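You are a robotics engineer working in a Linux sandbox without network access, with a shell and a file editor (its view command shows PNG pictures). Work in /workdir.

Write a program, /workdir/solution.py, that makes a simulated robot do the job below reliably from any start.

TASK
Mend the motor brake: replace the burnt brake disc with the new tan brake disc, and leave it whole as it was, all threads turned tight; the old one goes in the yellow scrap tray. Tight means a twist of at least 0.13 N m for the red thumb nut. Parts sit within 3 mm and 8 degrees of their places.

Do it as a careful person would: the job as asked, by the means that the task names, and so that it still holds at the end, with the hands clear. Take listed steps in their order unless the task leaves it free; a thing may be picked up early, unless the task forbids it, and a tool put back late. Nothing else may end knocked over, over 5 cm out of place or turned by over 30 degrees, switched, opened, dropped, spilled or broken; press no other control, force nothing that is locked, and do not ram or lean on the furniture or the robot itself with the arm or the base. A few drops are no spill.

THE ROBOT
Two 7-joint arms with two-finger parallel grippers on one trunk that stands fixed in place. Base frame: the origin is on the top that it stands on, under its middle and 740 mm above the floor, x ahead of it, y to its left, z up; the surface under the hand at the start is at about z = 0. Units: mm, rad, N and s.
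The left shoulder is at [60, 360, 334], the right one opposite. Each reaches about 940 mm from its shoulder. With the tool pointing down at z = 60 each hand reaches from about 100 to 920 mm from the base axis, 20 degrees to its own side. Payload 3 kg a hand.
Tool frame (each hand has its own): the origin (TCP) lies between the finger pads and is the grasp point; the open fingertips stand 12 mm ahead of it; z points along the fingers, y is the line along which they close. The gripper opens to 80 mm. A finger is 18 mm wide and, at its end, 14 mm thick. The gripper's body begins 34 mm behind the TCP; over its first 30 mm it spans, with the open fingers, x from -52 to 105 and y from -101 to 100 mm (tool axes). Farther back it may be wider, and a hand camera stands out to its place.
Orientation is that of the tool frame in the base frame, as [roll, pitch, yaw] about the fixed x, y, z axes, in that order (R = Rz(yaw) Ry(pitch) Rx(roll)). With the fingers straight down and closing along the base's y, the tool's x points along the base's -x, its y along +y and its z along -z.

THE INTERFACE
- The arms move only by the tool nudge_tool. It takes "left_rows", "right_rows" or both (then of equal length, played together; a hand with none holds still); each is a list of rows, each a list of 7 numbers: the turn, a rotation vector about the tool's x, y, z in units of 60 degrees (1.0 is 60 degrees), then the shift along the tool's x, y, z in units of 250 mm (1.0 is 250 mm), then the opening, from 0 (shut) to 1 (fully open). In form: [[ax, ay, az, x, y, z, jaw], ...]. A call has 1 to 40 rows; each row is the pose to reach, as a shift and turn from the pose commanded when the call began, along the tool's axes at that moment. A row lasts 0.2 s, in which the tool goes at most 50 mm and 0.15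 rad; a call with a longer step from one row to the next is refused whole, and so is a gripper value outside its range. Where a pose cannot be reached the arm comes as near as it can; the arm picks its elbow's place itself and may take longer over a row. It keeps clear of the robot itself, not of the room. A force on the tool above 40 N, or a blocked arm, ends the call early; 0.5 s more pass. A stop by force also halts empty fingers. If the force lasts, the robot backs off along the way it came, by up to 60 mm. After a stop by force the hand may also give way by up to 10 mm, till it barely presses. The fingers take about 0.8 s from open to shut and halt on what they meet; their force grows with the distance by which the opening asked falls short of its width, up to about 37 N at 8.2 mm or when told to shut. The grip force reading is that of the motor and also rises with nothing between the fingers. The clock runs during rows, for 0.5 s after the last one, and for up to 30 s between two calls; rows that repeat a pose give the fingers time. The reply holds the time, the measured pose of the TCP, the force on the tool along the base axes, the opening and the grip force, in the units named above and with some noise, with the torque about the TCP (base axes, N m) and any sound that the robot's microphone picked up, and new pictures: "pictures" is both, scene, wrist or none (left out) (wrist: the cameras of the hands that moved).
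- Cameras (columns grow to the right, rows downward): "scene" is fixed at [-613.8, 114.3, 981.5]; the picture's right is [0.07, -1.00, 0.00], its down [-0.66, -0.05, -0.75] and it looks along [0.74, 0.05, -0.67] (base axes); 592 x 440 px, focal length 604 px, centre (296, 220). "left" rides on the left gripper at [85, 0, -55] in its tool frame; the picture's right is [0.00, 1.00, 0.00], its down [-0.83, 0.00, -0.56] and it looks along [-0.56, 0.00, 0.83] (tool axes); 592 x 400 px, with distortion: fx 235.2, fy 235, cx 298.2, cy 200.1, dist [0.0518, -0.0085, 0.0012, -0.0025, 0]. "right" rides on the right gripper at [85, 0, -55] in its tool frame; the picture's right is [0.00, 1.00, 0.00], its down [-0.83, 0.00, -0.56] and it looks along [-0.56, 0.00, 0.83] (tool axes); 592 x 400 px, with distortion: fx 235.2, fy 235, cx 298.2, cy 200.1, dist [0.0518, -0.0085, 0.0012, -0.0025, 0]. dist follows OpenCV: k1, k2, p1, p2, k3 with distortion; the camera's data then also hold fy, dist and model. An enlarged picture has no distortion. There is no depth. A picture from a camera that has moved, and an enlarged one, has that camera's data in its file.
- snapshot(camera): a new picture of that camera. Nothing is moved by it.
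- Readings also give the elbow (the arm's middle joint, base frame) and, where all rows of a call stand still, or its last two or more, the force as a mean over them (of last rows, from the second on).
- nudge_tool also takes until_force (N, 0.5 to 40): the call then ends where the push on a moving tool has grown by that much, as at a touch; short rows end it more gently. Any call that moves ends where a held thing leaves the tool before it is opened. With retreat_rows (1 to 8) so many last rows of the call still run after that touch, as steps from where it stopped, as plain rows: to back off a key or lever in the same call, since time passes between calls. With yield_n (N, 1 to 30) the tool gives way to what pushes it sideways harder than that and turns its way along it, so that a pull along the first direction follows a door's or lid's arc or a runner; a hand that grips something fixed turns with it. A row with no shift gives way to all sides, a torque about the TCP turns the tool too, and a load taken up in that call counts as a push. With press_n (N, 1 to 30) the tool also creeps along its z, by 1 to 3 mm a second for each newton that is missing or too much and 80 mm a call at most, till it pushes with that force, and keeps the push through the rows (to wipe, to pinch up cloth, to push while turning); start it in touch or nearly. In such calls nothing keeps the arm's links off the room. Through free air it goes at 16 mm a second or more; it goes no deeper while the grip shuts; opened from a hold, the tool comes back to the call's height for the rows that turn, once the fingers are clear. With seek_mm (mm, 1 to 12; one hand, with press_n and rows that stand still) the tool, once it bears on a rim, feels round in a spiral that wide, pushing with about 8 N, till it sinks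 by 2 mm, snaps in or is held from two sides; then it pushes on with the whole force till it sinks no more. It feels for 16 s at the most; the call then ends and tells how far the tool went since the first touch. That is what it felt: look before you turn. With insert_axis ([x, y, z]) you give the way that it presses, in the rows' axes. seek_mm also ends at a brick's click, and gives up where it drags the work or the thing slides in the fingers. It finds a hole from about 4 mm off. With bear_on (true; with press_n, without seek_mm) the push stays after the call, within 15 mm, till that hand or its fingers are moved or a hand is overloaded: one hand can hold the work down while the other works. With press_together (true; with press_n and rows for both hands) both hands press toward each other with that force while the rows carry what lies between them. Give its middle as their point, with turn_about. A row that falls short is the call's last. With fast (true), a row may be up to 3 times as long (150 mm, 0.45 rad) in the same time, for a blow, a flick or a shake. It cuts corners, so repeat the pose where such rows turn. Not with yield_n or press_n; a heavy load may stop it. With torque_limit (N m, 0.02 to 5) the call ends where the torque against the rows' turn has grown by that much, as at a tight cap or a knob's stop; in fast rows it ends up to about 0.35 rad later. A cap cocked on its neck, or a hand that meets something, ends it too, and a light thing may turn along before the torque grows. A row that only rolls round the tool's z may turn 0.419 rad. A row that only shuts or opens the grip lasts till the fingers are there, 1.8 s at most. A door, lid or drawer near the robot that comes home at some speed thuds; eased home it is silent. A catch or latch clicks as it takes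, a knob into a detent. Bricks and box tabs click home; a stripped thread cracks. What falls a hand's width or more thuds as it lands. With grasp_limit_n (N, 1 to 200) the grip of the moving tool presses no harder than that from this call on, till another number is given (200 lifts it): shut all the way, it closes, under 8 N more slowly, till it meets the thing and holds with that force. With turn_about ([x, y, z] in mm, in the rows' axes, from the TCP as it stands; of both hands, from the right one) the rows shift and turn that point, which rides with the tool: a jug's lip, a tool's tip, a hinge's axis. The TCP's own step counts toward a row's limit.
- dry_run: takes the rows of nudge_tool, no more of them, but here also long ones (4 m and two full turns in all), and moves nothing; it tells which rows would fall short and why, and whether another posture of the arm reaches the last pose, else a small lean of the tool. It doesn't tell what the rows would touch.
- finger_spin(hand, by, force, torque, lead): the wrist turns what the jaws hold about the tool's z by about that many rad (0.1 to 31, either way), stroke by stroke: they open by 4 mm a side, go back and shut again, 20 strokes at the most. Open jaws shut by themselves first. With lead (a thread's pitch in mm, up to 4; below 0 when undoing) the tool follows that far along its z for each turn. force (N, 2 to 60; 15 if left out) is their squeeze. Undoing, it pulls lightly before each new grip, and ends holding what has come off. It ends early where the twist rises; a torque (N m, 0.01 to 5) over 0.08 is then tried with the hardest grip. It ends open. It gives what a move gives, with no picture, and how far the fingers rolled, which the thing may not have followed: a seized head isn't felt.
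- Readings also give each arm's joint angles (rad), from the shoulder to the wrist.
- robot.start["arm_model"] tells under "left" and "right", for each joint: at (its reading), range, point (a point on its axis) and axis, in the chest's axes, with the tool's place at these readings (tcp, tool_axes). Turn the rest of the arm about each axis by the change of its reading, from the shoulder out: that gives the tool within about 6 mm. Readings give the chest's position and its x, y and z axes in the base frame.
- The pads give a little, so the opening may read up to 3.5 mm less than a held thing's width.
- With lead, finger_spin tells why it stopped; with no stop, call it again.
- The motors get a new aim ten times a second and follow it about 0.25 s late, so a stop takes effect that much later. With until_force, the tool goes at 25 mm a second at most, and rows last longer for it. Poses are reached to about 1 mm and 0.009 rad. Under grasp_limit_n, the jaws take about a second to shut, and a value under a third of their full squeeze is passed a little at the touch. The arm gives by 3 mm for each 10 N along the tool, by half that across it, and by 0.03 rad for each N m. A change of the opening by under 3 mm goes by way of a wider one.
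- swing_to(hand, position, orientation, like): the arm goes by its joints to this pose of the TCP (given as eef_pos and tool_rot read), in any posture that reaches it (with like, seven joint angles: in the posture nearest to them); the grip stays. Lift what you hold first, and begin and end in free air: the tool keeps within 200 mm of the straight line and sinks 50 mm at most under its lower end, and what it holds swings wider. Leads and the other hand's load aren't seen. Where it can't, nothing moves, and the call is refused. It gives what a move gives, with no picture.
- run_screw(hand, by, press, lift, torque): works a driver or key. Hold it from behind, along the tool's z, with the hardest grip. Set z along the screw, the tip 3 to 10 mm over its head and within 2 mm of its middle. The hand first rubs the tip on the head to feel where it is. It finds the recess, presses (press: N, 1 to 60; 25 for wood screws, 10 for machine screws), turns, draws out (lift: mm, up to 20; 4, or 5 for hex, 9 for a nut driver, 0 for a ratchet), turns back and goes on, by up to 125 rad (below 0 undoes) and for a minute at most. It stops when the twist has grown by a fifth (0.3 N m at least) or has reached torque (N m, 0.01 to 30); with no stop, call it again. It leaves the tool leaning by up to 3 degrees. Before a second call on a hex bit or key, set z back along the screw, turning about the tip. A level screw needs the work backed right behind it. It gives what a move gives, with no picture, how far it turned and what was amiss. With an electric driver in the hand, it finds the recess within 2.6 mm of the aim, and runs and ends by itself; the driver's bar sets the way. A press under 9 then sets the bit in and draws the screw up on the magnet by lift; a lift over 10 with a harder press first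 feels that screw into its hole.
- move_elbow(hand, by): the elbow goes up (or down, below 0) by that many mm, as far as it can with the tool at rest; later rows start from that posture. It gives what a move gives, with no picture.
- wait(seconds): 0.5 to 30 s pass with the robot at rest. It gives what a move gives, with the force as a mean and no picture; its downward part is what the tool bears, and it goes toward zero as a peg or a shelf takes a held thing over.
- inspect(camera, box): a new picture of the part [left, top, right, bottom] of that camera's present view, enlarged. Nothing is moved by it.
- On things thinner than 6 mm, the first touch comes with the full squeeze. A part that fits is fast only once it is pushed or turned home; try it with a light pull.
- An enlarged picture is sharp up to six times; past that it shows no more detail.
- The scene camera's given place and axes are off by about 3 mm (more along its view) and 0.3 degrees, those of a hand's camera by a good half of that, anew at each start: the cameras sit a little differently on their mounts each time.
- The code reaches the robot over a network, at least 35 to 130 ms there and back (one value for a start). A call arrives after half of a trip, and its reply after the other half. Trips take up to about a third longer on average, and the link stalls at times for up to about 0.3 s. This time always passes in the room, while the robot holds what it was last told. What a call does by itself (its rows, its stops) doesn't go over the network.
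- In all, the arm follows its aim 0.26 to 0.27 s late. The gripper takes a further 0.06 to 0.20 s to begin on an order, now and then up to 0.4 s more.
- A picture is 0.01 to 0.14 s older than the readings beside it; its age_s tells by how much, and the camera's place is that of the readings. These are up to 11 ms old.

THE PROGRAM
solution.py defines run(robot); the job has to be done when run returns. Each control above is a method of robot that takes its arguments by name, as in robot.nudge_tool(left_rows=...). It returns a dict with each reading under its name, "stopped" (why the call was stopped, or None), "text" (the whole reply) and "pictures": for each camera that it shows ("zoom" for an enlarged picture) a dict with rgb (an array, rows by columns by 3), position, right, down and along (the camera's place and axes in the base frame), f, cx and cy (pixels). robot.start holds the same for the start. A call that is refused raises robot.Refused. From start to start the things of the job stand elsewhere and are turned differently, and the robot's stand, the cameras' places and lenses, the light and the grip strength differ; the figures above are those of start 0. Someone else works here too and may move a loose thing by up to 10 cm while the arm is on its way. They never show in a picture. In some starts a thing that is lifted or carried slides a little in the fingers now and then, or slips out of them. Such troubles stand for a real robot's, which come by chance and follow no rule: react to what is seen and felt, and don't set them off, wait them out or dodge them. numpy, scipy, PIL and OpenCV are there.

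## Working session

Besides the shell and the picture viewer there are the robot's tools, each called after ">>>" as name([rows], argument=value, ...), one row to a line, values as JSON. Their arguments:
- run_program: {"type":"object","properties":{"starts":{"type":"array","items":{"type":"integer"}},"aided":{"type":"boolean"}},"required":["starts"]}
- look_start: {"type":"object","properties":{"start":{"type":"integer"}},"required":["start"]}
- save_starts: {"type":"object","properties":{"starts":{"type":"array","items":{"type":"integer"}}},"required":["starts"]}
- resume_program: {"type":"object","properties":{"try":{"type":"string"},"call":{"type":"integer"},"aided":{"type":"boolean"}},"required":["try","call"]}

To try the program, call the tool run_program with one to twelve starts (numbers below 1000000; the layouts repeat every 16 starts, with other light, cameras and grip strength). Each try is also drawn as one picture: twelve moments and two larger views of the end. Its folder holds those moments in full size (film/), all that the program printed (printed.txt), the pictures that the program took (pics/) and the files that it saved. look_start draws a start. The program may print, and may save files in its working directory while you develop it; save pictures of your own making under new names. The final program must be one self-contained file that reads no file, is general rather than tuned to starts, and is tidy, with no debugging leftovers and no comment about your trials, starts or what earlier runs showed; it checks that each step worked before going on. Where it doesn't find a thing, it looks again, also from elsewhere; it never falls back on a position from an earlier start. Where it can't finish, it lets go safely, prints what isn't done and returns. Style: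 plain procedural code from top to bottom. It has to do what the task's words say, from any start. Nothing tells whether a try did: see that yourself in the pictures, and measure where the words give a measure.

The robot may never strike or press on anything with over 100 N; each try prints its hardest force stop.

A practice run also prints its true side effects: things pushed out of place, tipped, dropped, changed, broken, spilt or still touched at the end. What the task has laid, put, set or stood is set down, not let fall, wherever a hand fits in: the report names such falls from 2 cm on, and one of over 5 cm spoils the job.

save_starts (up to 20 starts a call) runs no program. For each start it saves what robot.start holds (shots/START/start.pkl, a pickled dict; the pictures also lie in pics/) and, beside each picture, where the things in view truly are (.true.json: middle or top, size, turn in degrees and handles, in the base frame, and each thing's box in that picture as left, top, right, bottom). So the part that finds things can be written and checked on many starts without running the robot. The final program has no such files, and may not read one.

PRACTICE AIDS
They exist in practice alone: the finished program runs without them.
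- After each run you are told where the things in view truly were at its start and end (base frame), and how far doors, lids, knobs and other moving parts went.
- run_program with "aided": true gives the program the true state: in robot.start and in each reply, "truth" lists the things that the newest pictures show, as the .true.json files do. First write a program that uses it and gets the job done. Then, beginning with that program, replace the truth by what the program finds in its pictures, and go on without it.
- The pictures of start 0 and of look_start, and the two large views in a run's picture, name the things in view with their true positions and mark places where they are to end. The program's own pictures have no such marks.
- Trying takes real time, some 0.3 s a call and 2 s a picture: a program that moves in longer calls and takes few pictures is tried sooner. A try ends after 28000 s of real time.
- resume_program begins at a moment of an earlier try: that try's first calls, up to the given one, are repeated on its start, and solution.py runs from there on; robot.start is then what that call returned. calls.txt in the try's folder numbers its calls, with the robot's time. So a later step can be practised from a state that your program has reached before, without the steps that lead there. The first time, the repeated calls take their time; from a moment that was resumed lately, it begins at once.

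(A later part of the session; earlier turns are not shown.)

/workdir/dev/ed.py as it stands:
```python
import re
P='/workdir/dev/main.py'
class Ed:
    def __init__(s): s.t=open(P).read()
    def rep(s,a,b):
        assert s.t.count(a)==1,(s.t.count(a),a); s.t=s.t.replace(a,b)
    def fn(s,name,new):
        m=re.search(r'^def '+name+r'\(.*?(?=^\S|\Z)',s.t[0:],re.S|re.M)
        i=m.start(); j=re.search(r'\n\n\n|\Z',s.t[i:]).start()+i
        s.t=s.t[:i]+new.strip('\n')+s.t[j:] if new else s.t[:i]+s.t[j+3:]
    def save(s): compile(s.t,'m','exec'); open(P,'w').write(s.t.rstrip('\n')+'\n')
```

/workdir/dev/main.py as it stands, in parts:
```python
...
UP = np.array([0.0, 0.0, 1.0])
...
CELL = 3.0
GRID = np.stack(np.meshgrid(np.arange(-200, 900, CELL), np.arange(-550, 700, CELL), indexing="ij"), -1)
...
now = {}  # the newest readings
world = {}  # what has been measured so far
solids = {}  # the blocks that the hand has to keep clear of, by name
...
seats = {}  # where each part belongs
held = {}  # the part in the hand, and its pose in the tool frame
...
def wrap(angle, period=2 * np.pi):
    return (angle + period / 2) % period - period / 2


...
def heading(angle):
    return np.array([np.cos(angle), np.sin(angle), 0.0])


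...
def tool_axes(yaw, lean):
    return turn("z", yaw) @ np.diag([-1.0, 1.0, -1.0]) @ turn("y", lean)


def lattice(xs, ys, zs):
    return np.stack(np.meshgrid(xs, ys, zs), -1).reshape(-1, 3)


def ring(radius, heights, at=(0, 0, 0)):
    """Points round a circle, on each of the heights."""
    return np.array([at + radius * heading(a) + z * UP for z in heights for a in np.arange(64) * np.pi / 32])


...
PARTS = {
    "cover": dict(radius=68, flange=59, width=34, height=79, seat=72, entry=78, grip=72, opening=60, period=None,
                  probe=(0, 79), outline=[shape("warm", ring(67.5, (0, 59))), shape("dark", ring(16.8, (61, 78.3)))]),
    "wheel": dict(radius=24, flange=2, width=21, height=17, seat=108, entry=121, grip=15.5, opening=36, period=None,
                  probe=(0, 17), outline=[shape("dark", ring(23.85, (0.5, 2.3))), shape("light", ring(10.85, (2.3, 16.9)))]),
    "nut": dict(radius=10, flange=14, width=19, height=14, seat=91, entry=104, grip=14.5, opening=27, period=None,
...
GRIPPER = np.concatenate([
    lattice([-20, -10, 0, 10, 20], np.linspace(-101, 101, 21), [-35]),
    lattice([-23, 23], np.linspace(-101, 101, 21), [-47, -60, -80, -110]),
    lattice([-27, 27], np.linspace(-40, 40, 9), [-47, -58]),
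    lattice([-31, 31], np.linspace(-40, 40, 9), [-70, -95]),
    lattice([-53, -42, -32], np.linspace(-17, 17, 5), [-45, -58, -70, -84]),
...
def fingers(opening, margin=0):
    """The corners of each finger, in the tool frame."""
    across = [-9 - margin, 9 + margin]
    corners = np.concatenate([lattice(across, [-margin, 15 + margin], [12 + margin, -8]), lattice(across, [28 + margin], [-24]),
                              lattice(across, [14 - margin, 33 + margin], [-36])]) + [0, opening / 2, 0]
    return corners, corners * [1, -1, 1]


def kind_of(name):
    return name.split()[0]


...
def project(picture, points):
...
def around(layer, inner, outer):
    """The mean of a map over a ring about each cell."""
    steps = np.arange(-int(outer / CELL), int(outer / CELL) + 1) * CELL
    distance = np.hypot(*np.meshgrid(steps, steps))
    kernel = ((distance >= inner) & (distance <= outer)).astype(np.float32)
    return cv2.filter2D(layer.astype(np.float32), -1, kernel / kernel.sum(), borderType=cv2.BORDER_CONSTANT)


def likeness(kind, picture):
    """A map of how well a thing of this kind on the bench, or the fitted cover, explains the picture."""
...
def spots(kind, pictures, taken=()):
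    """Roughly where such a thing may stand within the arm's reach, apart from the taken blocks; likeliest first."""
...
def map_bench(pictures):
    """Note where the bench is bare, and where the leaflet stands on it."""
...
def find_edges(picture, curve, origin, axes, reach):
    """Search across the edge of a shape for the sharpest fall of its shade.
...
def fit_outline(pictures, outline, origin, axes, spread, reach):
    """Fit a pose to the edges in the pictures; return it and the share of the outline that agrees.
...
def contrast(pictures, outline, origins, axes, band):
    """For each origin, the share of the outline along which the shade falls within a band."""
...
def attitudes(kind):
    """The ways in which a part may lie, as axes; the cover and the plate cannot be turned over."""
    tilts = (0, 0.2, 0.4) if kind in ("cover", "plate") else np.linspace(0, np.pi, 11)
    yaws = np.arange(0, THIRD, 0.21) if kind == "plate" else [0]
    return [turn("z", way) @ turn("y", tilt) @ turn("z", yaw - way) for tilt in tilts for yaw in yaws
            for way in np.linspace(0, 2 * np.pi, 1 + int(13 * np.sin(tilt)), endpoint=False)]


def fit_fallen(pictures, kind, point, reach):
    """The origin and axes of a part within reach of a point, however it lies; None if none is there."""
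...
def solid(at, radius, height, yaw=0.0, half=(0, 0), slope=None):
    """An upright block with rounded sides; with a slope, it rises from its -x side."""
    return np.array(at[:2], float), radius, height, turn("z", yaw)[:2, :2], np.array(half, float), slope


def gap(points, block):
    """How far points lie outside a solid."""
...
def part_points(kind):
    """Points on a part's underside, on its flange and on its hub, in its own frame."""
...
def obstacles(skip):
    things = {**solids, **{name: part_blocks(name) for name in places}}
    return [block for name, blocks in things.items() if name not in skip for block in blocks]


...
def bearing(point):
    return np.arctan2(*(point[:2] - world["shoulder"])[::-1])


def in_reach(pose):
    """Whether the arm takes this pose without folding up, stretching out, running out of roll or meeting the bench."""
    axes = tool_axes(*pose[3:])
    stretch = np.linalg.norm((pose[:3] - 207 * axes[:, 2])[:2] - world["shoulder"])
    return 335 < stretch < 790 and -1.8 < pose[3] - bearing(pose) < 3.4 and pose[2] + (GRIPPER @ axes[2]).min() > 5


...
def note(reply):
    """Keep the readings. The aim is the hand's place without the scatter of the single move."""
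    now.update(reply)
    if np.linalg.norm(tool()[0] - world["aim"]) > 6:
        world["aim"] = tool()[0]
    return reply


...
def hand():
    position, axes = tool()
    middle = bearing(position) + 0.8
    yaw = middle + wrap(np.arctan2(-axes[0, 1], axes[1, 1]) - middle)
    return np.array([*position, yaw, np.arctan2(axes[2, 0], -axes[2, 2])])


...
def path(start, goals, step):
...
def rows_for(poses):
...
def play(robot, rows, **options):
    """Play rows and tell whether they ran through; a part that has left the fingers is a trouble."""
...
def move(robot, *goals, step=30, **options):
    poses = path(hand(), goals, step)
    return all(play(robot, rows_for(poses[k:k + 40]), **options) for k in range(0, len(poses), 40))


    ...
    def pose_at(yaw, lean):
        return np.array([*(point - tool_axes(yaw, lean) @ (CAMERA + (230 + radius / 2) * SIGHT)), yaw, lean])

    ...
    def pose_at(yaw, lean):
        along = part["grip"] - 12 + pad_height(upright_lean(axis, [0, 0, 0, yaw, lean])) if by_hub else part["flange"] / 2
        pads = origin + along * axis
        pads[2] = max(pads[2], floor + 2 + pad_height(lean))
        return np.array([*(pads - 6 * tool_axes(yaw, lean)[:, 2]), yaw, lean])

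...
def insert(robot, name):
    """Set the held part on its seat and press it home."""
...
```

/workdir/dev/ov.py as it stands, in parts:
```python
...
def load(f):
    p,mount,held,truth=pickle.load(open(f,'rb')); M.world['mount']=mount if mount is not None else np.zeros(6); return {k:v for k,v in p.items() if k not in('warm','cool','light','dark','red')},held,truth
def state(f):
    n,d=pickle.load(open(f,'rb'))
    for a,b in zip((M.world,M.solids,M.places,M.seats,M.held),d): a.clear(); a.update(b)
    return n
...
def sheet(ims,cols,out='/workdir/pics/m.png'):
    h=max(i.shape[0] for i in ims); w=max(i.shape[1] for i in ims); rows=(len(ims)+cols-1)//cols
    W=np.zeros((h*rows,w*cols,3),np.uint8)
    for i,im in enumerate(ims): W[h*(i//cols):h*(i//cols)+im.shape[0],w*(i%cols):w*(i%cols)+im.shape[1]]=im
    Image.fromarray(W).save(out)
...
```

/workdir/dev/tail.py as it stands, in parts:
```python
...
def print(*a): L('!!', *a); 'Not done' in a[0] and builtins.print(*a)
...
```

```bash
cd /workdir; python3 dev/ov.py 3 runs/032_start6/pic_0611.pkl runs/032_start6/pic_0619.pkl runs/032_start3/pic_0176.pkl runs/032_start3/pic_0179.pkl runs/032_start5/pic_0036.pkl runs/032_start13/pic_0356.pkl 2>&1 | tail -1
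```

```text
(no output)
```

View /workdir/pics/m.png

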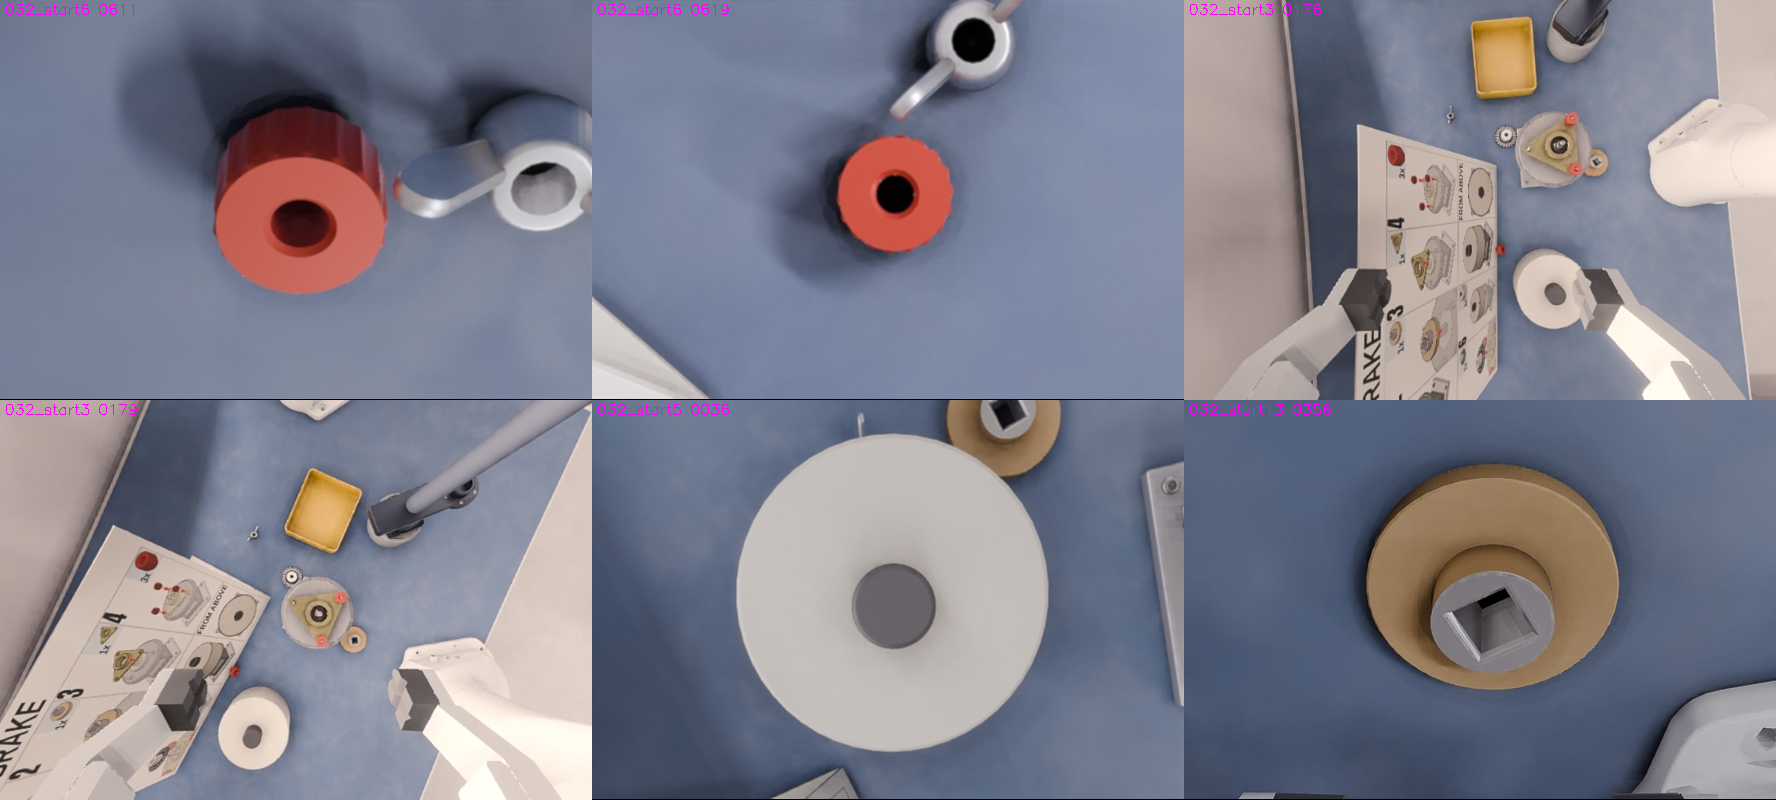

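```bash
cd /workdir; cat > dev/exams.py <<'E'
"""re-run fit_fallen on saved examinations: exams.py [kind] [show] files..."""
import sys,glob,time; sys.path.insert(0,'/workdir/dev')
from ov import *
from multiprocessing import Pool
def one(f):
    pics,kind,point,reach,places,mount,truth,old=pickle.load(open(f,'rb'))
    M.world['mount']=mount; M.places.clear(); M.places.update(places)
    if len(pics)<2: return None
    r=M.fit_fallen(pics,kind,point,reach)
    others=[p[:3]+[0,0,M.PARTS[kind]['height']/2] for n,p in places.items() if M.kind_of(n)==kind]
    tr=[x for x in truth if np.abs(x['centre']-point).max()<reach+10 and all(np.linalg.norm(x['centre']-o)>8 for o in others)]
    got=r and ((r[0]+r[1][:,2]*M.PARTS[kind]['height']/2).round(1),round(np.degrees(np.arccos(np.clip(r[1][2,2],-1,1)))))
    if not tr: ok=r is None
    else: ok=r is not None and any(np.linalg.norm(got[0]-x['centre'])<(15 if kind=='plate' else 5) and abs(got[1]-x['tilt'])<12 for x in tr)
    return ok,f[5:],kind,got,[(x['centre'],x['tilt']) for x in tr],getattr(M,'DBG',None)
if __name__=='__main__':
    kinds=[a for a in sys.argv[1:] if a in M.PARTS]; files=[a for a in sys.argv[1:] if a.endswith('.pkl')] or sorted(glob.glob('runs/03*/exam_*.pkl'))
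    if kinds: files=[f for f in files if pickle.load(open(f,'rb'))[1] in kinds]
    with Pool(2) as p: rs=[r for r in p.map(one,files) if r]
    for r in rs:
        if not r[0] or 'all' in sys.argv: print(*r)
    print(sum(r[0] for r in rs),'of',len(rs))
E
python3 - <<'E'
import sys; sys.path.insert(0,'/workdir/dev')
from ov import *
ims=[]
for f in ['032_start0/exam_0165','032_start12/exam_0161','032_start7/exam_0162','032_start5/exam_0044']:
    pics=pickle.load(open(f'/workdir/runs/{f}.pkl','rb'))[0]
    ims+=[p['rgb'] for p in pics]
sheet(ims,3)
E
```

```text
(no output)
```

View /workdir/pics/m.png

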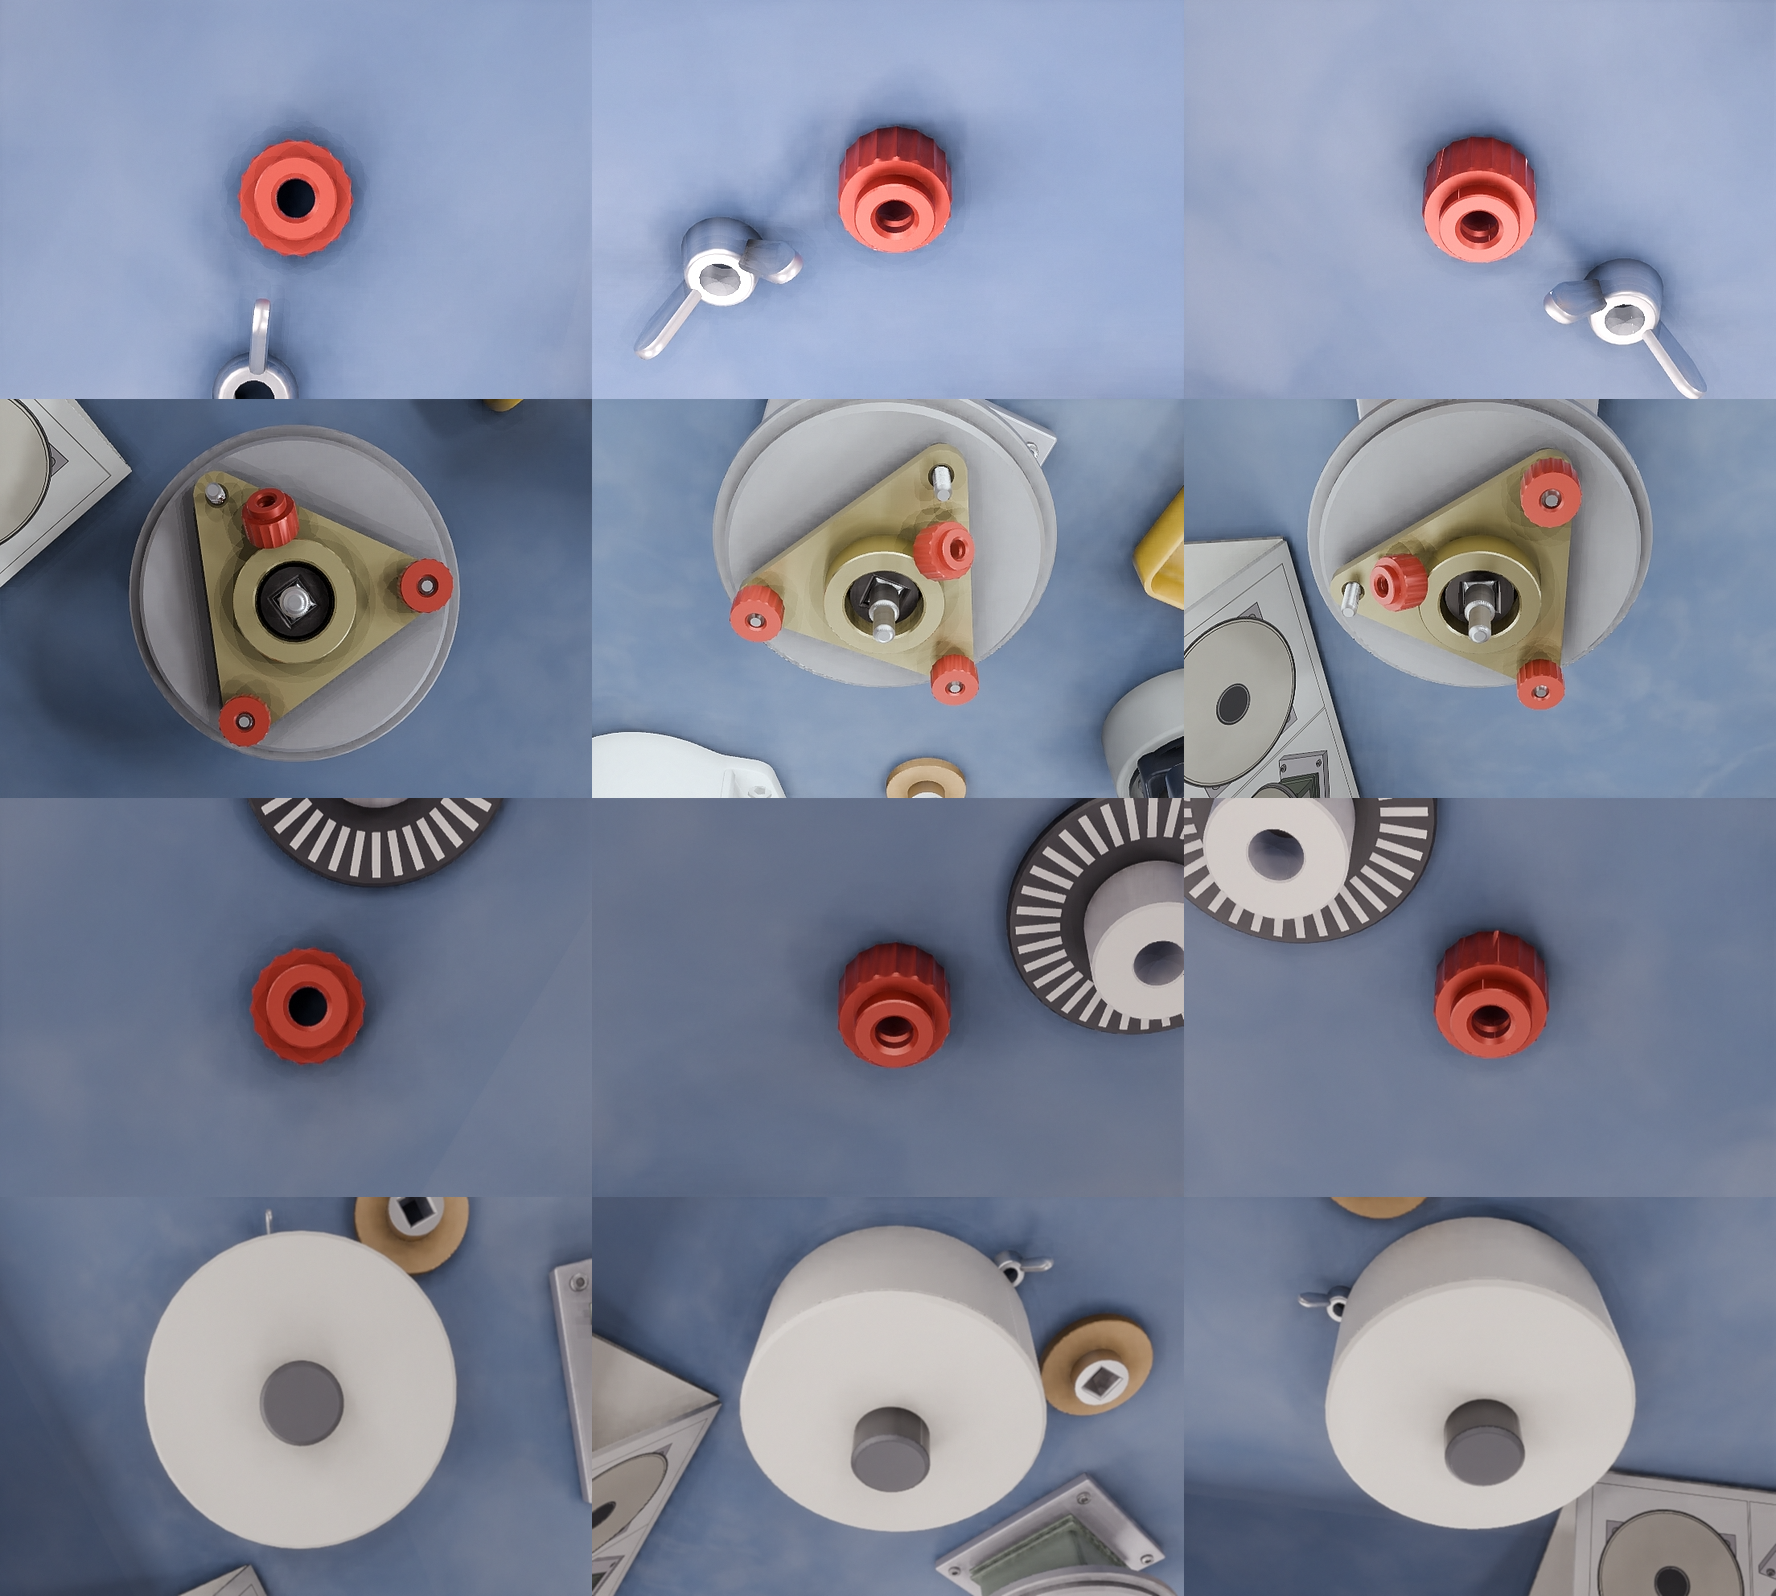

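```bash
cd /workdir; cat > /tmp/d.py <<'E'
import sys; sys.path.insert(0,'/workdir/dev')
from ov import *
fo=M.fit_outline
def f2(p,o,*a):
    r=fo(p,o,*a); k=KIND
    per=[]
    for c in o:
        es=[M.find_edges(q,c,r[0],r[1],0.9) for q in p]
        n=sum(e[3] for e in es); m=np.concatenate([np.sum((M.project(q,r[0]+e[0]@r[1].T)-e[1])*e[2],axis=1) for q,e in zip(p,es)])
        per.append((round(len(m)/max(n,1),2),round(float(np.sum(np.abs(m)<0.45))/max(n,1),2)))
    print('  tilt0',round(np.degrees(np.arccos(a[1][2,2]))),'->',round(np.degrees(np.arccos(r[1][2,2]))),(r[0]+r[1][:,2]*M.PARTS[k]['height']/2).round(1),'share',round(r[2],2),per); return r
M.fit_outline=f2
for f in sys.argv[1:]:
    pics,KIND,point,reach,places,mount,truth,old=pickle.load(open(f'/workdir/runs/{f}.pkl','rb'))
    M.world['mount']=mount; M.places.clear(); M.places.update(places); print(f,[(x['centre'],x['tilt']) for x in truth]); M.fit_fallen(pics,KIND,point,reach)
E
python3 /tmp/d.py 032_start0/exam_0165 032_start12/exam_0161 032_start5/exam_0044 032_start6/exam_0164; time python3 dev/exams.py
```

```text
032_start0/exam_0165 [([338.0, -56.0, 7.0], 180), ([306.0, 235.0, 98.0], 0), ([246.0, 175.0, 98.0], 0)]
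  tilt0 0 -> 1 [338.4 -55.    3.8] share 0.99 [(np.float64(1.0), np.float64(0.99))]
  tilt0 126 -> 118 [337.6 -55.8   5.7] share 0.64 [(np.float64(0.89), np.float64(0.65))]
  tilt0 108 -> 115 [338.5 -56.1   5.5] share 0.59 [(np.float64(0.85), np.float64(0.6))]
  tilt0 126 -> 120 [337.5 -55.2   5.6] share 0.65 [(np.float64(0.88), np.float64(0.69))]
  tilt0 72 -> 63 [338.6 -54.4   6.2] share 0.64 [(np.float64(0.84), np.float64(0.65))]
  tilt0 108 -> 117 [337.4 -55.1   5.5] share 0.65 [(np.float64(0.85), np.float64(0.65))]
  tilt0 108 -> 118 [338.3 -55.8   4.9] share 0.63 [(np.float64(0.84), np.float64(0.62))]
  tilt0 108 -> 117 [337.7 -55.8   5.6] share 0.62 [(np.float64(0.85), np.float64(0.61))]
  tilt0 126 -> 116 [337.7 -54.2   7.3] share 0.62 [(np.float64(0.88), np.float64(0.62))]
  tilt0 90 -> 93 [337.5 -56.6   5.5] share 0.44 [(np.float64(0.72), np.float64(0.42))]
  tilt0 126 -> 119 [338.8 -55.6   5.3] share 0.64 [(np.float64(0.92), np.float64(0.63))]
  tilt0 108 -> 118 [339.  -55.1   4.9] share 0.49 [(np.float64(0.78), np.float64(0.47))]
032_start12/exam_0161 [([236.0, 88.0, 103.0], 132), ([235.0, 164.0, 98.0], 0), ([175.0, 104.0, 98.0], 0)]
  tilt0 0 -> 6 [236.2  87.6  99.5] share 0.59 [(np.float64(0.95), np.float64(0.58))]
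  tilt0 18 -> 21 [235.3  87.3 100.1] share 0.6 [(np.float64(0.98), np.float64(0.6))]
  tilt0 18 -> 25 [235.9  86.9 100.2] share 0.66 [(np.float64(0.97), np.float64(0.64))]
  tilt0 18 -> 20 [236.2  87.  100.3] share 0.63 [(np.float64(0.94), np.float64(0.62))]
  tilt0 18 -> 17 [236.3  87.8  99.6] share 0.62 [(np.float64(0.98), np.float64(0.62))]
  tilt0 18 -> 44 [235.6  88.6 100.2] share 0.81 [(np.float64(0.99), np.float64(0.81))]
  tilt0 36 -> 39 [234.9  87.3 100.1] share 0.68 [(np.float64(0.97), np.float64(0.67))]
  tilt0 36 -> 41 [234.9  87.2 100.1] share 0.7 [(np.float64(0.95), np.float64(0.69))]
  tilt0 36 -> 27 [235.9  86.9 100.2] share 0.64 [(np.float64(0.98), np.float64(0.63))]
  tilt0 36 -> 26 [236.   86.9 100.1] share 0.61 [(np.float64(0.98), np.float64(0.61))]
  tilt0 36 -> 18 [236.3  87.8  99.5] share 0.59 [(np.float64(0.97), np.float64(0.59))]
  tilt0 36 -> 43 [236.5  88.4 100.4] share 0.55 [(np.float64(0.98), np.float64(0.55))]
032_start5/exam_0044 [([416.0, 60.0, 44.0], 4)]
  tilt0 0 -> 4 [416.8  60.3  44.3] share 0.36 [(np.float64(0.61), np.float64(0.34)), (np.float64(0.9), np.float64(0.4))]
  tilt0 11 -> 4 [416.8  60.2  44.4] share 0.36 [(np.float64(0.63), np.float64(0.34)), (np.float64(0.87), np.float64(0.39))]
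  tilt0 11 -> 4 [416.8  60.3  44.3] share 0.35 [(np.float64(0.64), np.float64(0.31)), (np.float64(0.87), np.float64(0.39))]
  tilt0 11 -> 4 [416.7  60.2  44.4] share 0.36 [(np.float64(0.6), np.float64(0.32)), (np.float64(0.87), np.float64(0.39))]
  tilt0 23 -> 13 [418.1  58.7  50.5] share 0.17 [(np.float64(0.32), np.float64(0.17)), (np.float64(0.32), np.float64(0.16))]
  tilt0 23 -> 19 [416.2  55.4  63.7] share 0.15 [(np.float64(0.32), np.float64(0.17)), (np.float64(0.19), np.float64(0.13))]
  tilt0 23 -> 18 [415.6  57.5  61.2] share 0.13 [(np.float64(0.33), np.float64(0.11)), (np.float64(0.28), np.float64(0.15))]
  tilt0 23 -> 19 [420.2  57.2  66.2] share 0.13 [(np.float64(0.27), np.float64(0.12)), (np.float64(0.26), np.float64(0.14))]
  tilt0 23 -> 18 [413.7  65.1  59.3] share 0.14 [(np.float64(0.24), np.float64(0.14)), (np.float64(0.2), np.float64(0.13))]
  tilt0 23 -> 14 [416.5  64.3  53.8] share 0.14 [(np.float64(0.2), np.float64(0.09)), (np.float64(0.33), np.float64(0.17))]
032_start6/exam_0164 [([385.0, 80.0, 7.0], 0), ([373.0, 6.0, 7.0], 0), ([246.0, 175.0, 98.0], 0)]
  tilt0 0 -> 1 [372.6   6.1   6.9] share 0.95 [(np.float64(1.0), np.float64(0.96))]
  tilt0 18 -> 3 [372.5   6.1   6.9] share 0.96 [(np.float64(1.0), np.float64(0.97))]
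  tilt0 18 -> 3 [372.5   6.1   6.9] share 0.98 [(np.float64(1.0), np.float64(0.97))]
  tilt0 18 -> 1 [372.6   6.2   6.9] share 0.96 [(np.float64(1.0), np.float64(0.95))]
  tilt0 18 -> 4 [372.7   6.4   6.7] share 0.94 [(np.float64(1.0), np.float64(0.94))]
  tilt0 18 -> 4 [372.5   6.4   6.8] share 0.95 [(np.float64(1.0), np.float64(0.95))]
  tilt0 36 -> 3 [372.5   6.    6.9] share 0.96 [(np.float64(1.0), np.float64(0.96))]
  tilt0 108 -> 117 [372.7   5.3   8.4] share 0.57 [(np.float64(0.84), np.float64(0.57))]
  tilt0 126 -> 119 [371.8   6.    8.4] share 0.6 [(np.float64(0.83), np.float64(0.61))]
  tilt0 126 -> 120 [372.9   5.4   8.2] share 0.59 [(np.float64(0.84), np.float64(0.59))]
  tilt0 126 -> 117 [371.8   5.3   8.9] share 0.57 [(np.float64(0.83), np.float64(0.58))]
  tilt0 108 -> 116 [371.8   5.4   8.8] share 0.56 [(np.float64(0.86), np.float64(0.55))]
False 031_start10/exam_0085.pkl cover None [([346.0, 219.0, 40.0], 180)] None
False 031_start10/exam_0132.pkl cover None [([346.0, 219.0, 40.0], 180)] None
False 031_start10/exam_0189.pkl cover None [([346.0, 219.0, 40.0], 180)] None
False 031_start10/exam_0236.pkl cover None [([346.0, 219.0, 40.0], 180)] None
False 031_start10/exam_0294.pkl cover None [([346.0, 219.0, 40.0], 180)] None
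False 031_start10/exam_0340.pkl cover None [([346.0, 219.0, 40.0], 180)] None
False 031_start10/exam_0398.pkl cover None [([346.0, 219.0, 40.0], 180)] None
False 031_start5/exam_0086.pkl cover None [([415.0, 54.0, 40.0], 180)] None
False 031_start5/exam_0132.pkl cover None [([415.0, 54.0, 40.0], 180)] None
False 031_start5/exam_0188.pkl cover None [([415.0, 54.0, 40.0], 180)] None
False 031_start5/exam_0235.pkl cover None [([415.0, 54.0, 40.0], 180)] None
False 031_start5/exam_0291.pkl cover None [([415.0, 54.0, 40.0], 180)] None
False 031_start5/exam_0338.pkl cover None [([415.0, 54.0, 40.0], 180)] None
False 031_start5/exam_0395.pkl cover None [([415.0, 54.0, 40.0], 180)] None
False 031_start7/exam_0083.pkl cover None [([409.0, 15.0, 40.0], 180)] None
False 031_start7/exam_0175.pkl cover None [([409.0, 15.0, 40.0], 180)] None
False 031_start7/exam_0268.pkl cover None [([409.0, 15.0, 40.0], 180)] None
False 031_start7/exam_0358.pkl cover None [([409.0, 15.0, 40.0], 180)] None
False 032_start0/exam_0165.pkl nut (array([338.4, -55. ,   3.8]), 1) [([338.0, -56.0, 7.0], 180)] None
False 032_start0/exam_0525.pkl nut (array([329.6,  97.2,   3.7]), 2) [([330.0, 97.0, 7.0], 180)] None
False 032_start0/exam_0557.pkl nut (array([330.4,  95.9,   3.6]), 2) [([330.0, 95.0, 7.0], 180)] None
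False 032_start11/exam_0349.pkl plate (array([250.5, 259.8,  22.7]), 1) [([256.0, 272.0, 9.0], 180)] None
False 032_start11/exam_0384.pkl plate (array([250.5, 260. ,  22.4]), 1) [([256.0, 272.0, 9.0], 180)] None
False 032_start11/exam_0421.pkl plate (array([250.7, 260. ,  22.2]), 1) [([256.0, 272.0, 9.0], 180)] None
False 032_start11/exam_0458.pkl plate (array([250.8, 259.9,  22.5]), 1) [([256.0, 272.0, 9.0], 180)] None
False 032_start12/exam_0161.pkl nut (array([235.6,  88.6, 100.2]), 44) [([236.0, 88.0, 103.0], 132)] None
False 032_start12/exam_0185.pkl nut (array([277.7,  -7.1,   4.2]), 2) [([278.0, -6.0, 7.0], 180)] None
False 032_start12/exam_0241.pkl nut (array([174.6, 103.1,  96.8]), 54) [] None
False 032_start12/exam_0270.pkl nut (array([174.7, 103.5,  88.5]), 12) [] None
False 032_start13/exam_0776.pkl plate (array([543.2, 193.2,  21.7]), 0) [([548.0, 205.0, 9.0], 180)] None
False 032_start13/exam_0795.pkl plate (array([543.9, 193.2,  21.7]), 1) [([548.0, 205.0, 9.0], 180)] None
False 032_start13/exam_0814.pkl plate (array([543.6, 193.5,  21.7]), 1) [([548.0, 205.0, 9.0], 180)] None
False 032_start13/exam_0833.pkl plate (array([543.5, 193.3,  21.9]), 1) [([548.0, 205.0, 9.0], 180)] None
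False 032_start2/exam_0388.pkl plate (array([353.5, 255.6,  22. ]), 1) [([357.0, 245.0, 9.0], 180)] None
False 032_start2/exam_0418.pkl plate (array([353.4, 255.3,  21.6]), 2) [([357.0, 245.0, 9.0], 180)] None
False 032_start2/exam_0450.pkl plate (array([353.5, 255.4,  21.6]), 1) [([357.0, 245.0, 9.0], 180)] None
False 032_start2/exam_0480.pkl plate (array([353.2, 256.3,  22.7]), 3) [([357.0, 245.0, 9.0], 180)] None
False 032_start3/exam_0261.pkl nut (array([174.9, 102.9, 100.7]), 115) [] None
False 032_start5/exam_0044.pkl cover None [([416.0, 60.0, 44.0], 4)] None
False 032_start5/exam_0082.pkl cover None [([416.0, 60.0, 44.0], 4)] None
False 032_start5/exam_0098.pkl cover None [([416.0, 60.0, 44.0], 4)] None
False 032_start5/exam_0138.pkl cover None [([416.0, 60.0, 44.0], 4)] None
False 032_start5/exam_0154.pkl cover None [([416.0, 60.0, 44.0], 4)] None
False 032_start5/exam_0194.pkl cover None [([416.0, 60.0, 44.0], 4)] None
False 032_start5/exam_0210.pkl cover None [([416.0, 60.0, 44.0], 4)] None
False 032_start5/exam_0249.pkl cover None [([416.0, 60.0, 44.0], 4)] None
False 032_start7/exam_0162.pkl nut (array([363.3,  86.9,   3.9]), 2) [([363.0, 87.0, 7.0], 180)] None
False 032_start7/exam_0289.pkl plate (array([431.3, 195.7,  22.2]), 1) [([427.0, 184.0, 9.0], 180)] None
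False 032_start7/exam_0310.pkl plate (array([431.1, 195.9,  22. ]), 1) [([427.0, 184.0, 9.0], 180)] None
False 032_start7/exam_0331.pkl plate (array([431.2, 195.9,  22.1]), 1) [([427.0, 184.0, 9.0], 180)] None
False 032_start7/exam_0352.pkl plate (array([431.4, 196. ,  22. ]), 2) [([427.0, 184.0, 9.0], 180)] None
136 of 187
real	3m53.303s
user	7m23.273s
sys	0m0.399s
```

```bash
cd /workdir; python3 - <<'E'
import sys,glob; sys.path.insert(0,'/workdir/dev')
from ov import *
for d in sorted(glob.glob('runs/032_start*')):
    state(d+'/state_2.pkl'); b=M.solids['leaflet'][0]
    ts=[x for f in sorted(glob.glob(d+'/pic_00[01]*.pkl')) for x in load(f)[2]]
    t=[x for x in ts if x['name']=='leaflet'][0]; w=[x for x in ts if x['name']=='wing nut'][0]
    print(d[9:],t['centre'],t['yaw'],'local',((np.array(t['centre'][:2])-b[0])@b[3]).round(),'yaw err',round(np.degrees(M.wrap(np.arctan2(b[3][1,0],b[3][0,0])-np.radians(t['yaw']+90),np.pi))),'wing',w['centre'],sorted({x['name'] for x in ts}) if d.endswith('t0') else '')
E
grep -A3 "^ *19[3-9] " runs/032_start10/calls.txt | cut -c1-300 | head -20; grep -h "blocked" runs/032_start10/*.txt | head -3 | cut -c1-400
```

```text
start0 [612.0, 23.0, 133.0] -130.0 local [-6. -2.] yaw err 0 wing [356.0, -16.0, 10.0] ['brake cover', 'brk scrap', 'leaflet', 'tan brake disc', 'wing nut', 'yellow scrap tray']
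start10 [560.0, -37.0, 133.0] -138.0 local [-4. -1.] yaw err 0 wing [285.0, -87.0, 10.0] 
start11 [600.0, 63.0, 133.0] -142.0 local [-2. -1.] yaw err 0 wing [285.0, -87.0, 10.0] 
start12 [524.0, 154.0, 133.0] -133.0 local [-1. -3.] yaw err 1 wing [285.0, -87.0, 10.0] 
start13 [695.0, 112.0, 133.0] -122.0 local [-3. -0.] yaw err 0 wing [356.0, -16.0, 10.0] 
start14 [526.0, 49.0, 133.0] -120.0 local [-5.  1.] yaw err 0 wing [285.0, -87.0, 10.0] 
start2 [589.0, 151.0, 133.0] -129.0 local [-5. -2.] yaw err 1 wing [356.0, -16.0, 10.0] 
start3 [523.0, 116.0, 133.0] -139.0 local [-1. -2.] yaw err -1 wing [285.0, -87.0, 10.0] 
start5 [516.0, 367.0, 133.0] -78.0 local [-1.  6.] yaw err 0 wing [413.0, -10.0, 10.0] 
start6 [635.0, 96.0, 133.0] -141.0 local [-4. -4.] yaw err 1 wing [356.0, -16.0, 10.0] 
start7 [724.0, 210.0, 133.0] -124.0 local [-3. -4.] yaw err 2 wing [356.0, -16.0, 10.0] 
start8 [694.0, 206.0, 133.0] -137.0 local [-8. -5.] yaw err 1 wing [356.0, -16.0, 10.0] 
193 293.3 s nudge_tool
194 295.9 s nudge_tool
195 299.1 s nudge_tool
196 299.7 s dry_run
197 301.7 s nudge_tool
198 302.3 s dry_run
199 304.2 s nudge_tool
200 304.8 s dry_run
201 307.1 s nudge_tool
202 311.6 s nudge_tool
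 195 295.9 > 10 {} stopped in row 8 the arm was blocked (forearm on something o [380.6, 62.0, 90.9] F [0.5, -1.0, -0.1] T 0.02 [177.0] w 18.8
 197 299.1 > 10 {} stopped in row 4 the arm was blocked (forearm on something o [379.4, 63.2, 89.6] F [-0.1, 0.1, 0.6] T 0.01 [-178.0] w 18.8
 199 301.7 > 10 {} stopped in row 3 the arm was blocked (forearm on something o [378.1, 63.7, 88.7] F [0.0, 0.4, -0.1] T 0.03 [-175.0] w 18.8
```

```bash
cd /workdir; cp dev/main.py dev/main_v4.py; python3 - <<'E'
import sys; sys.path.insert(0,'dev')
from ed import Ed
e=Ed()
e.rep('''    ring(70, [-150])[::4],
''','''    ring(70, [-150, -WRIST])[::4],
''')
e.rep('''CAMERA = np''','''WRIST = 207.0  # how far the wrist lies behind the TCP
CAMERA = np''')
e.rep('''(pose[:3] - 207 * axes[:, 2])''','''(pose[:3] - WRIST * axes[:, 2])''')
e.fn('clearance','''
def clearance(poses, opening, skip=()):
    """For each pose, the least gap between the hand, with what it holds, and the things round it."""
    body, points, wrists = np.concatenate([held.get("points", np.empty((0, 3))), *fingers(opening), GRIPPER]), [], []
    for pose in poses:
        axes = tool_axes(*pose[3:])
        hand_at = pose[:3] + body @ axes.T
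        forearm = hand_at[-32:] - 90 * heading(bearing(pose))
        points.append(np.concatenate([hand_at, forearm]))
        wrists.append(pose[:3] - WRIST * axes[:, 2])
    gaps = [gap(np.array(points), block).min(axis=1) for block in obstacles(skip)]
    return np.min(gaps + [gap(np.array(wrists), block) - 120 for block in solids["leaflet"]], axis=0)
''')
e.rep('''gaps = [gap(np.array(points), block).min(axis=1) for block in obstacles(skip)]
    return np.min(gaps + [gap(np.array(wrists), block) - 120 for block in solids["leaflet"]], axis=0)''',
'''points, wrists = np.array(points), np.array(wrists)
    return np.min([gap(points, block).min(axis=1) for block in obstacles(skip)]
                  + [gap(wrists, block) - 120 for block in solids["leaflet"]], axis=0)''')
e.fn('fit_fallen','''
def fit_fallen(pictures, kind, point, reach):
    """The origin and axes of a part within reach of a point, however it lies; None if none is there."""
    part, guesses, fits = PARTS[kind], [], []
    others = [place[:3] + part["height"] / 2 * UP for name, place in places.items() if kind_of(name) == kind]

    def depth(origins, axes):
        """How far the part would reach into the bench, or into another of its kind."""
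        middles = origins + part["height"] / 2 * axes[:, 2]
        return np.max([-origins[..., 2] - (part_points(kind) @ axes[2]).min()]
                      + [18 - np.linalg.norm(middles - other, axis=-1) for other in others], axis=0)

    for axes in attitudes(kind):
        face = part["outline"][1:] if axes[2, 2] > 0 else part.get("underside", [])
        outline = part["outline"][:1] + face * bool(abs(axes[2, 2]) > 0.7)
        origin = point - part["height"] / 2 * axes[:, 2]
        for span in (reach, reach / 4):
            origins = origin + lattice(*[np.linspace(-span, span, 13)] * 3)
            score = contrast(pictures, outline, origins, axes, span / 10 + 1) - 2 * (depth(origins, axes) > 2 + span / 10)
            origin = origins[score.argmax()]
        guesses.append((score.max(), round(axes[2, 2], 2), outline, origin, axes))
    guesses.sort(key=lambda guess: -guess[0])
    for rank, (_, tilt, outline, *pose) in enumerate(guesses):
        if rank < 6 or all(tilt != better[1] for better in guesses[:rank]):
            spread = [4, 4, 4, 0.2, 0.2, 0.2 * (kind == "plate")]
            origin, axes, share = fit_outline(pictures, outline, *pose, spread, 4, max(0.45, part["radius"] / 55))
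            sunk = max(depth(origin, axes) - 1 - part["radius"] / 40, 0)
            fits.append((share + 0.1 * len(outline) - 0.25 * sunk + 0.03 * axes[2, 2], origin, axes))
    merit, origin, axes = max(fits, key=lambda fit: fit[0])
    return (origin, axes) if merit > 0.6 else None
''')
e.rep('def fit_outline(pictures, outline, origin, axes, spread, reach):','def fit_outline(pictures, outline, origin, axes, spread, reach, slack=0.45):')
e.rep('reach / 4 + 0.3, 0.9, 0.9):','reach / 4 + slack, 2 * slack, 2 * slack):')
e.rep('slack = np.maximum(0.45, 0.8 *','slack = np.maximum(slack, 0.8 *')
e.fn('free_poses','''
def free_poses(pose_at, opening, skip, leans, yaw, least=None):
    """Poses pose_at(yaw, lean) that keep clear, best first: with the first lean, roomy, near the yaw and not failed before.

    Unless a least gap is given, the roomiest ones are taken even if they are a tight squeeze.
    """
    facing = bearing(pose_at(0, 0))
    poses = [pose_at(facing + swing, lean) for lean in leans for swing in np.arange(-1.75, 3.4, np.pi / 36)]
    poses = np.array([pose for pose in poses if in_reach(pose)])
    if not len(poses):
        return []
    room, lean = clearance(poses, opening, skip), np.abs(poses[:, 4] - leans[0])
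    cost = (lean > 0) + 5 * lean + 12 / room.clip(1, 30) + 0.2 * np.abs(poses[:, 3] - yaw) \\
        + 0.1 * (poses[:, 3] - facing - 0.5) ** 2 + 20 * has_failed(poses)
    least = np.clip(room.max() - 2, -10, 0) if least is None else least
    return [poses[k] for k in np.argsort(cost) if room[k] > least]


def has_failed(poses):
    """How often the hand has met something with its fingers about as in these poses."""
    return sum((np.linalg.norm((poses - failed)[..., :3], axis=-1) < 20) & (np.abs(wrap(poses - failed, np.pi)[..., 3]) < 0.5)
               for failed in world["failed"])
''')
e.rep('return int(across / 0.15), round(','return has_failed(pose), int(across / 0.15), round(')
e.fn('travel','''
def travel(robot, way):
    """Follow a way in short legs, lifting the elbow whenever it has swung out to the side; tell whether it was free."""
    poses = [hand()] + path(hand(), way, 30)
    for k in range(1, len(poses), 10):
        if not play(robot, rows_for(poses[k:k + 10])):
            passed = int(np.linalg.norm((poses[k - 1:k + 10] - hand()) * [1, 1, 1, 200, 200], axis=1).argmin())
            move(robot, *poses[k - 1:k + passed][::-1])
            return False
        if abs((now["right_elbow"][:2] - world["shoulder"]) @ heading(bearing(hand()) + np.pi / 2)[:2]) > 100:
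            note(robot.move_elbow(hand="right", by=120))
    return True
''')
e.rep('''                travel(robot, way)
''','''                if not travel(robot, way):
                    world["failed"].append(pose)
                    world["berth"] += 15
                    raise RuntimeError("the hand met something on its way")
''')
e.rep('now["right_grip_width"])).min() > 14:','now["right_grip_width"])).min() > world["berth"]:')
e.rep('opening=80, occupied=[]','opening=80, berth=14, occupied=[]')
e.rep('''    if kind == "burnt":
        darker''','''    if kind == "clutter":
        return np.clip(2 * around(v["grey"], 0, 8), 0, 1) * around(v["bench"], 24, 32) ** 6
    if kind == "burnt":
        darker''')
e.rep('''    for at in spots("disc", overhead''','''    solids["clutter"] = [solid(at, 17, 19) for at in spots("clutter", overhead)]
    for at in spots("disc", overhead''')
e.rep('''solids["leaflet"] = [solid(GRID[0, 0] + CELL * at[index], 6, 275, yaw, (112, 215), slope=1.8)]''','''solids["leaflet"] = [solid(GRID[0, 0] + CELL * at[index], 14, 275, yaw, (96, 207), slope=1.8)]''')
e.rep('slope * (local[..., 0] + half[0]))','slope * (local[..., 0] + half[0] + radius))')
e.rep('''(eye - cells), block) < 0
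''','''(eye - cells), block) < -6
''')
e.rep('PARTS[kind_of(other)]["radius"] + 4, place[2] + PARTS[kind_of(other)]["height"])','PARTS[kind_of(other)]["radius"] + 10, place[2] + PARTS[kind_of(other)]["height"] + 6)')
e.rep('taken += [solid(seats["cover"], 70, 100)]','taken += [solid(seats["cover"], 76, 106)]')
e.save()
E
sed -i 's/^def travel(robot, way):\n    if CHAOS//' dev/tail.py
python3 - <<'E'
import sys,glob; sys.path.insert(0,'/workdir/dev')
from ov import *
for d in sorted(glob.glob('/workdir/runs/032_start*')):
    state(d+'/state_2.pkl'); fs=sorted(glob.glob(d+'/pic_00*.pkl'))[1:5]; ps=[load(f)[0] for f in fs]; M.map_bench(ps)
    print(d[-8:],M.spots('clutter',ps),[x['centre'] for f in fs for x in load(f)[2] if x['name']=='wing nut'][:1], round(max(M.likeness('clutter',p).max() for p in ps),2))
state('/workdir/runs/032_start3/state_5.pkl'); fs=sorted(glob.glob('/workdir/runs/032_start3/pic_00*.pkl'))[1:5]; M.map_bench([load(f)[0] for f in fs])
ps=[load(f'/workdir/runs/032_start3/pic_0{n}.pkl')[0] for n in (173,176,179,184)]
print(M.spots('nut',ps,[M.solid(M.seats['cover'],76,106)]))
E
cat runs/032_start*/log.txt | grep fit_outline | awk '{print $NF}' | sort -n | uniq -c | head -30 | tr '\n' ' '
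(python3 dev/exams.py > /tmp/ex.txt 2>&1 &)
```

```text
2_start0 [array([358.9, -16.9,   0. ]), array([-13.14, -56.29,   0.  ]), array([ 46.19, -19.56,   0.  ])] [[356.0, -16.0, 10.0]] 1.0
_start10 [array([283.33, -91.17,   0.  ]), array([-21.5, -59.5,   0. ])] [[285.0, -87.0, 10.0]] 1.0
_start11 [array([283.  , -90.31,   0.  ]), array([-17.6, -59.2,   0. ]), array([ 40.  , -49.82,   0.  ])] [[285.0, -87.0, 10.0]] 1.0
_start12 [array([286.55, -86.36,   0.  ])] [[285.0, -87.0, 10.0]] 1.0
_start13 [array([356.67, -17.  ,   0.  ]), array([-20.75,  59.75,   0.  ])] [[356.0, -16.0, 10.0]] 1.0
_start14 [array([287.38, -89.15,   0.  ]), array([-12.5, -56.5,   0. ])] [[285.0, -87.0, 10.0]] 1.0
2_start2 [array([358.35, -17.59,   0.  ]), array([-14.6, -56.2,   0. ]), array([ 49.  , -34.92,   0.  ])] [[356.0, -16.0, 10.0]] 1.0
2_start3 [array([286.  , -87.09,   0.  ]), array([-12.25, 173.25,   0.  ]), array([ 44.5, 168.5,   0. ])] [[285.0, -87.0, 10.0]] 1.0
2_start5 [array([415.21,  -6.36,   0.  ]), array([-11., -55.,   0.])] [[413.0, -10.0, 10.0]] 1.0
2_start6 [array([358.2, -15.2,   0. ]), array([-54.71, 193.14,   0.  ]), array([131., -45.,   0.])] [[356.0, -16.0, 10.0]] 1.0
2_start7 [array([359.43, -21.74,   0.  ]), array([ 49.33, -38.  ,   0.  ])] [[356.0, -16.0, 10.0]] 1.0
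2_start8 [array([354.62, -18.62,   0.  ]), array([ 44.5, -29.5,   0. ])] [[356.0, -16.0, 10.0]] 1.0
[array([428.5, 176. ,   0. ])]
      3 0.66       2 0.67       3 0.78       3 0.8       2 0.82       3 0.83       4 0.84       4 0.85       6 0.86       4 0.87       5 0.88       1 0.89       1 0.92       1 0.95       4 0.97       2 0.98       1 0.99       3 1.0 
```

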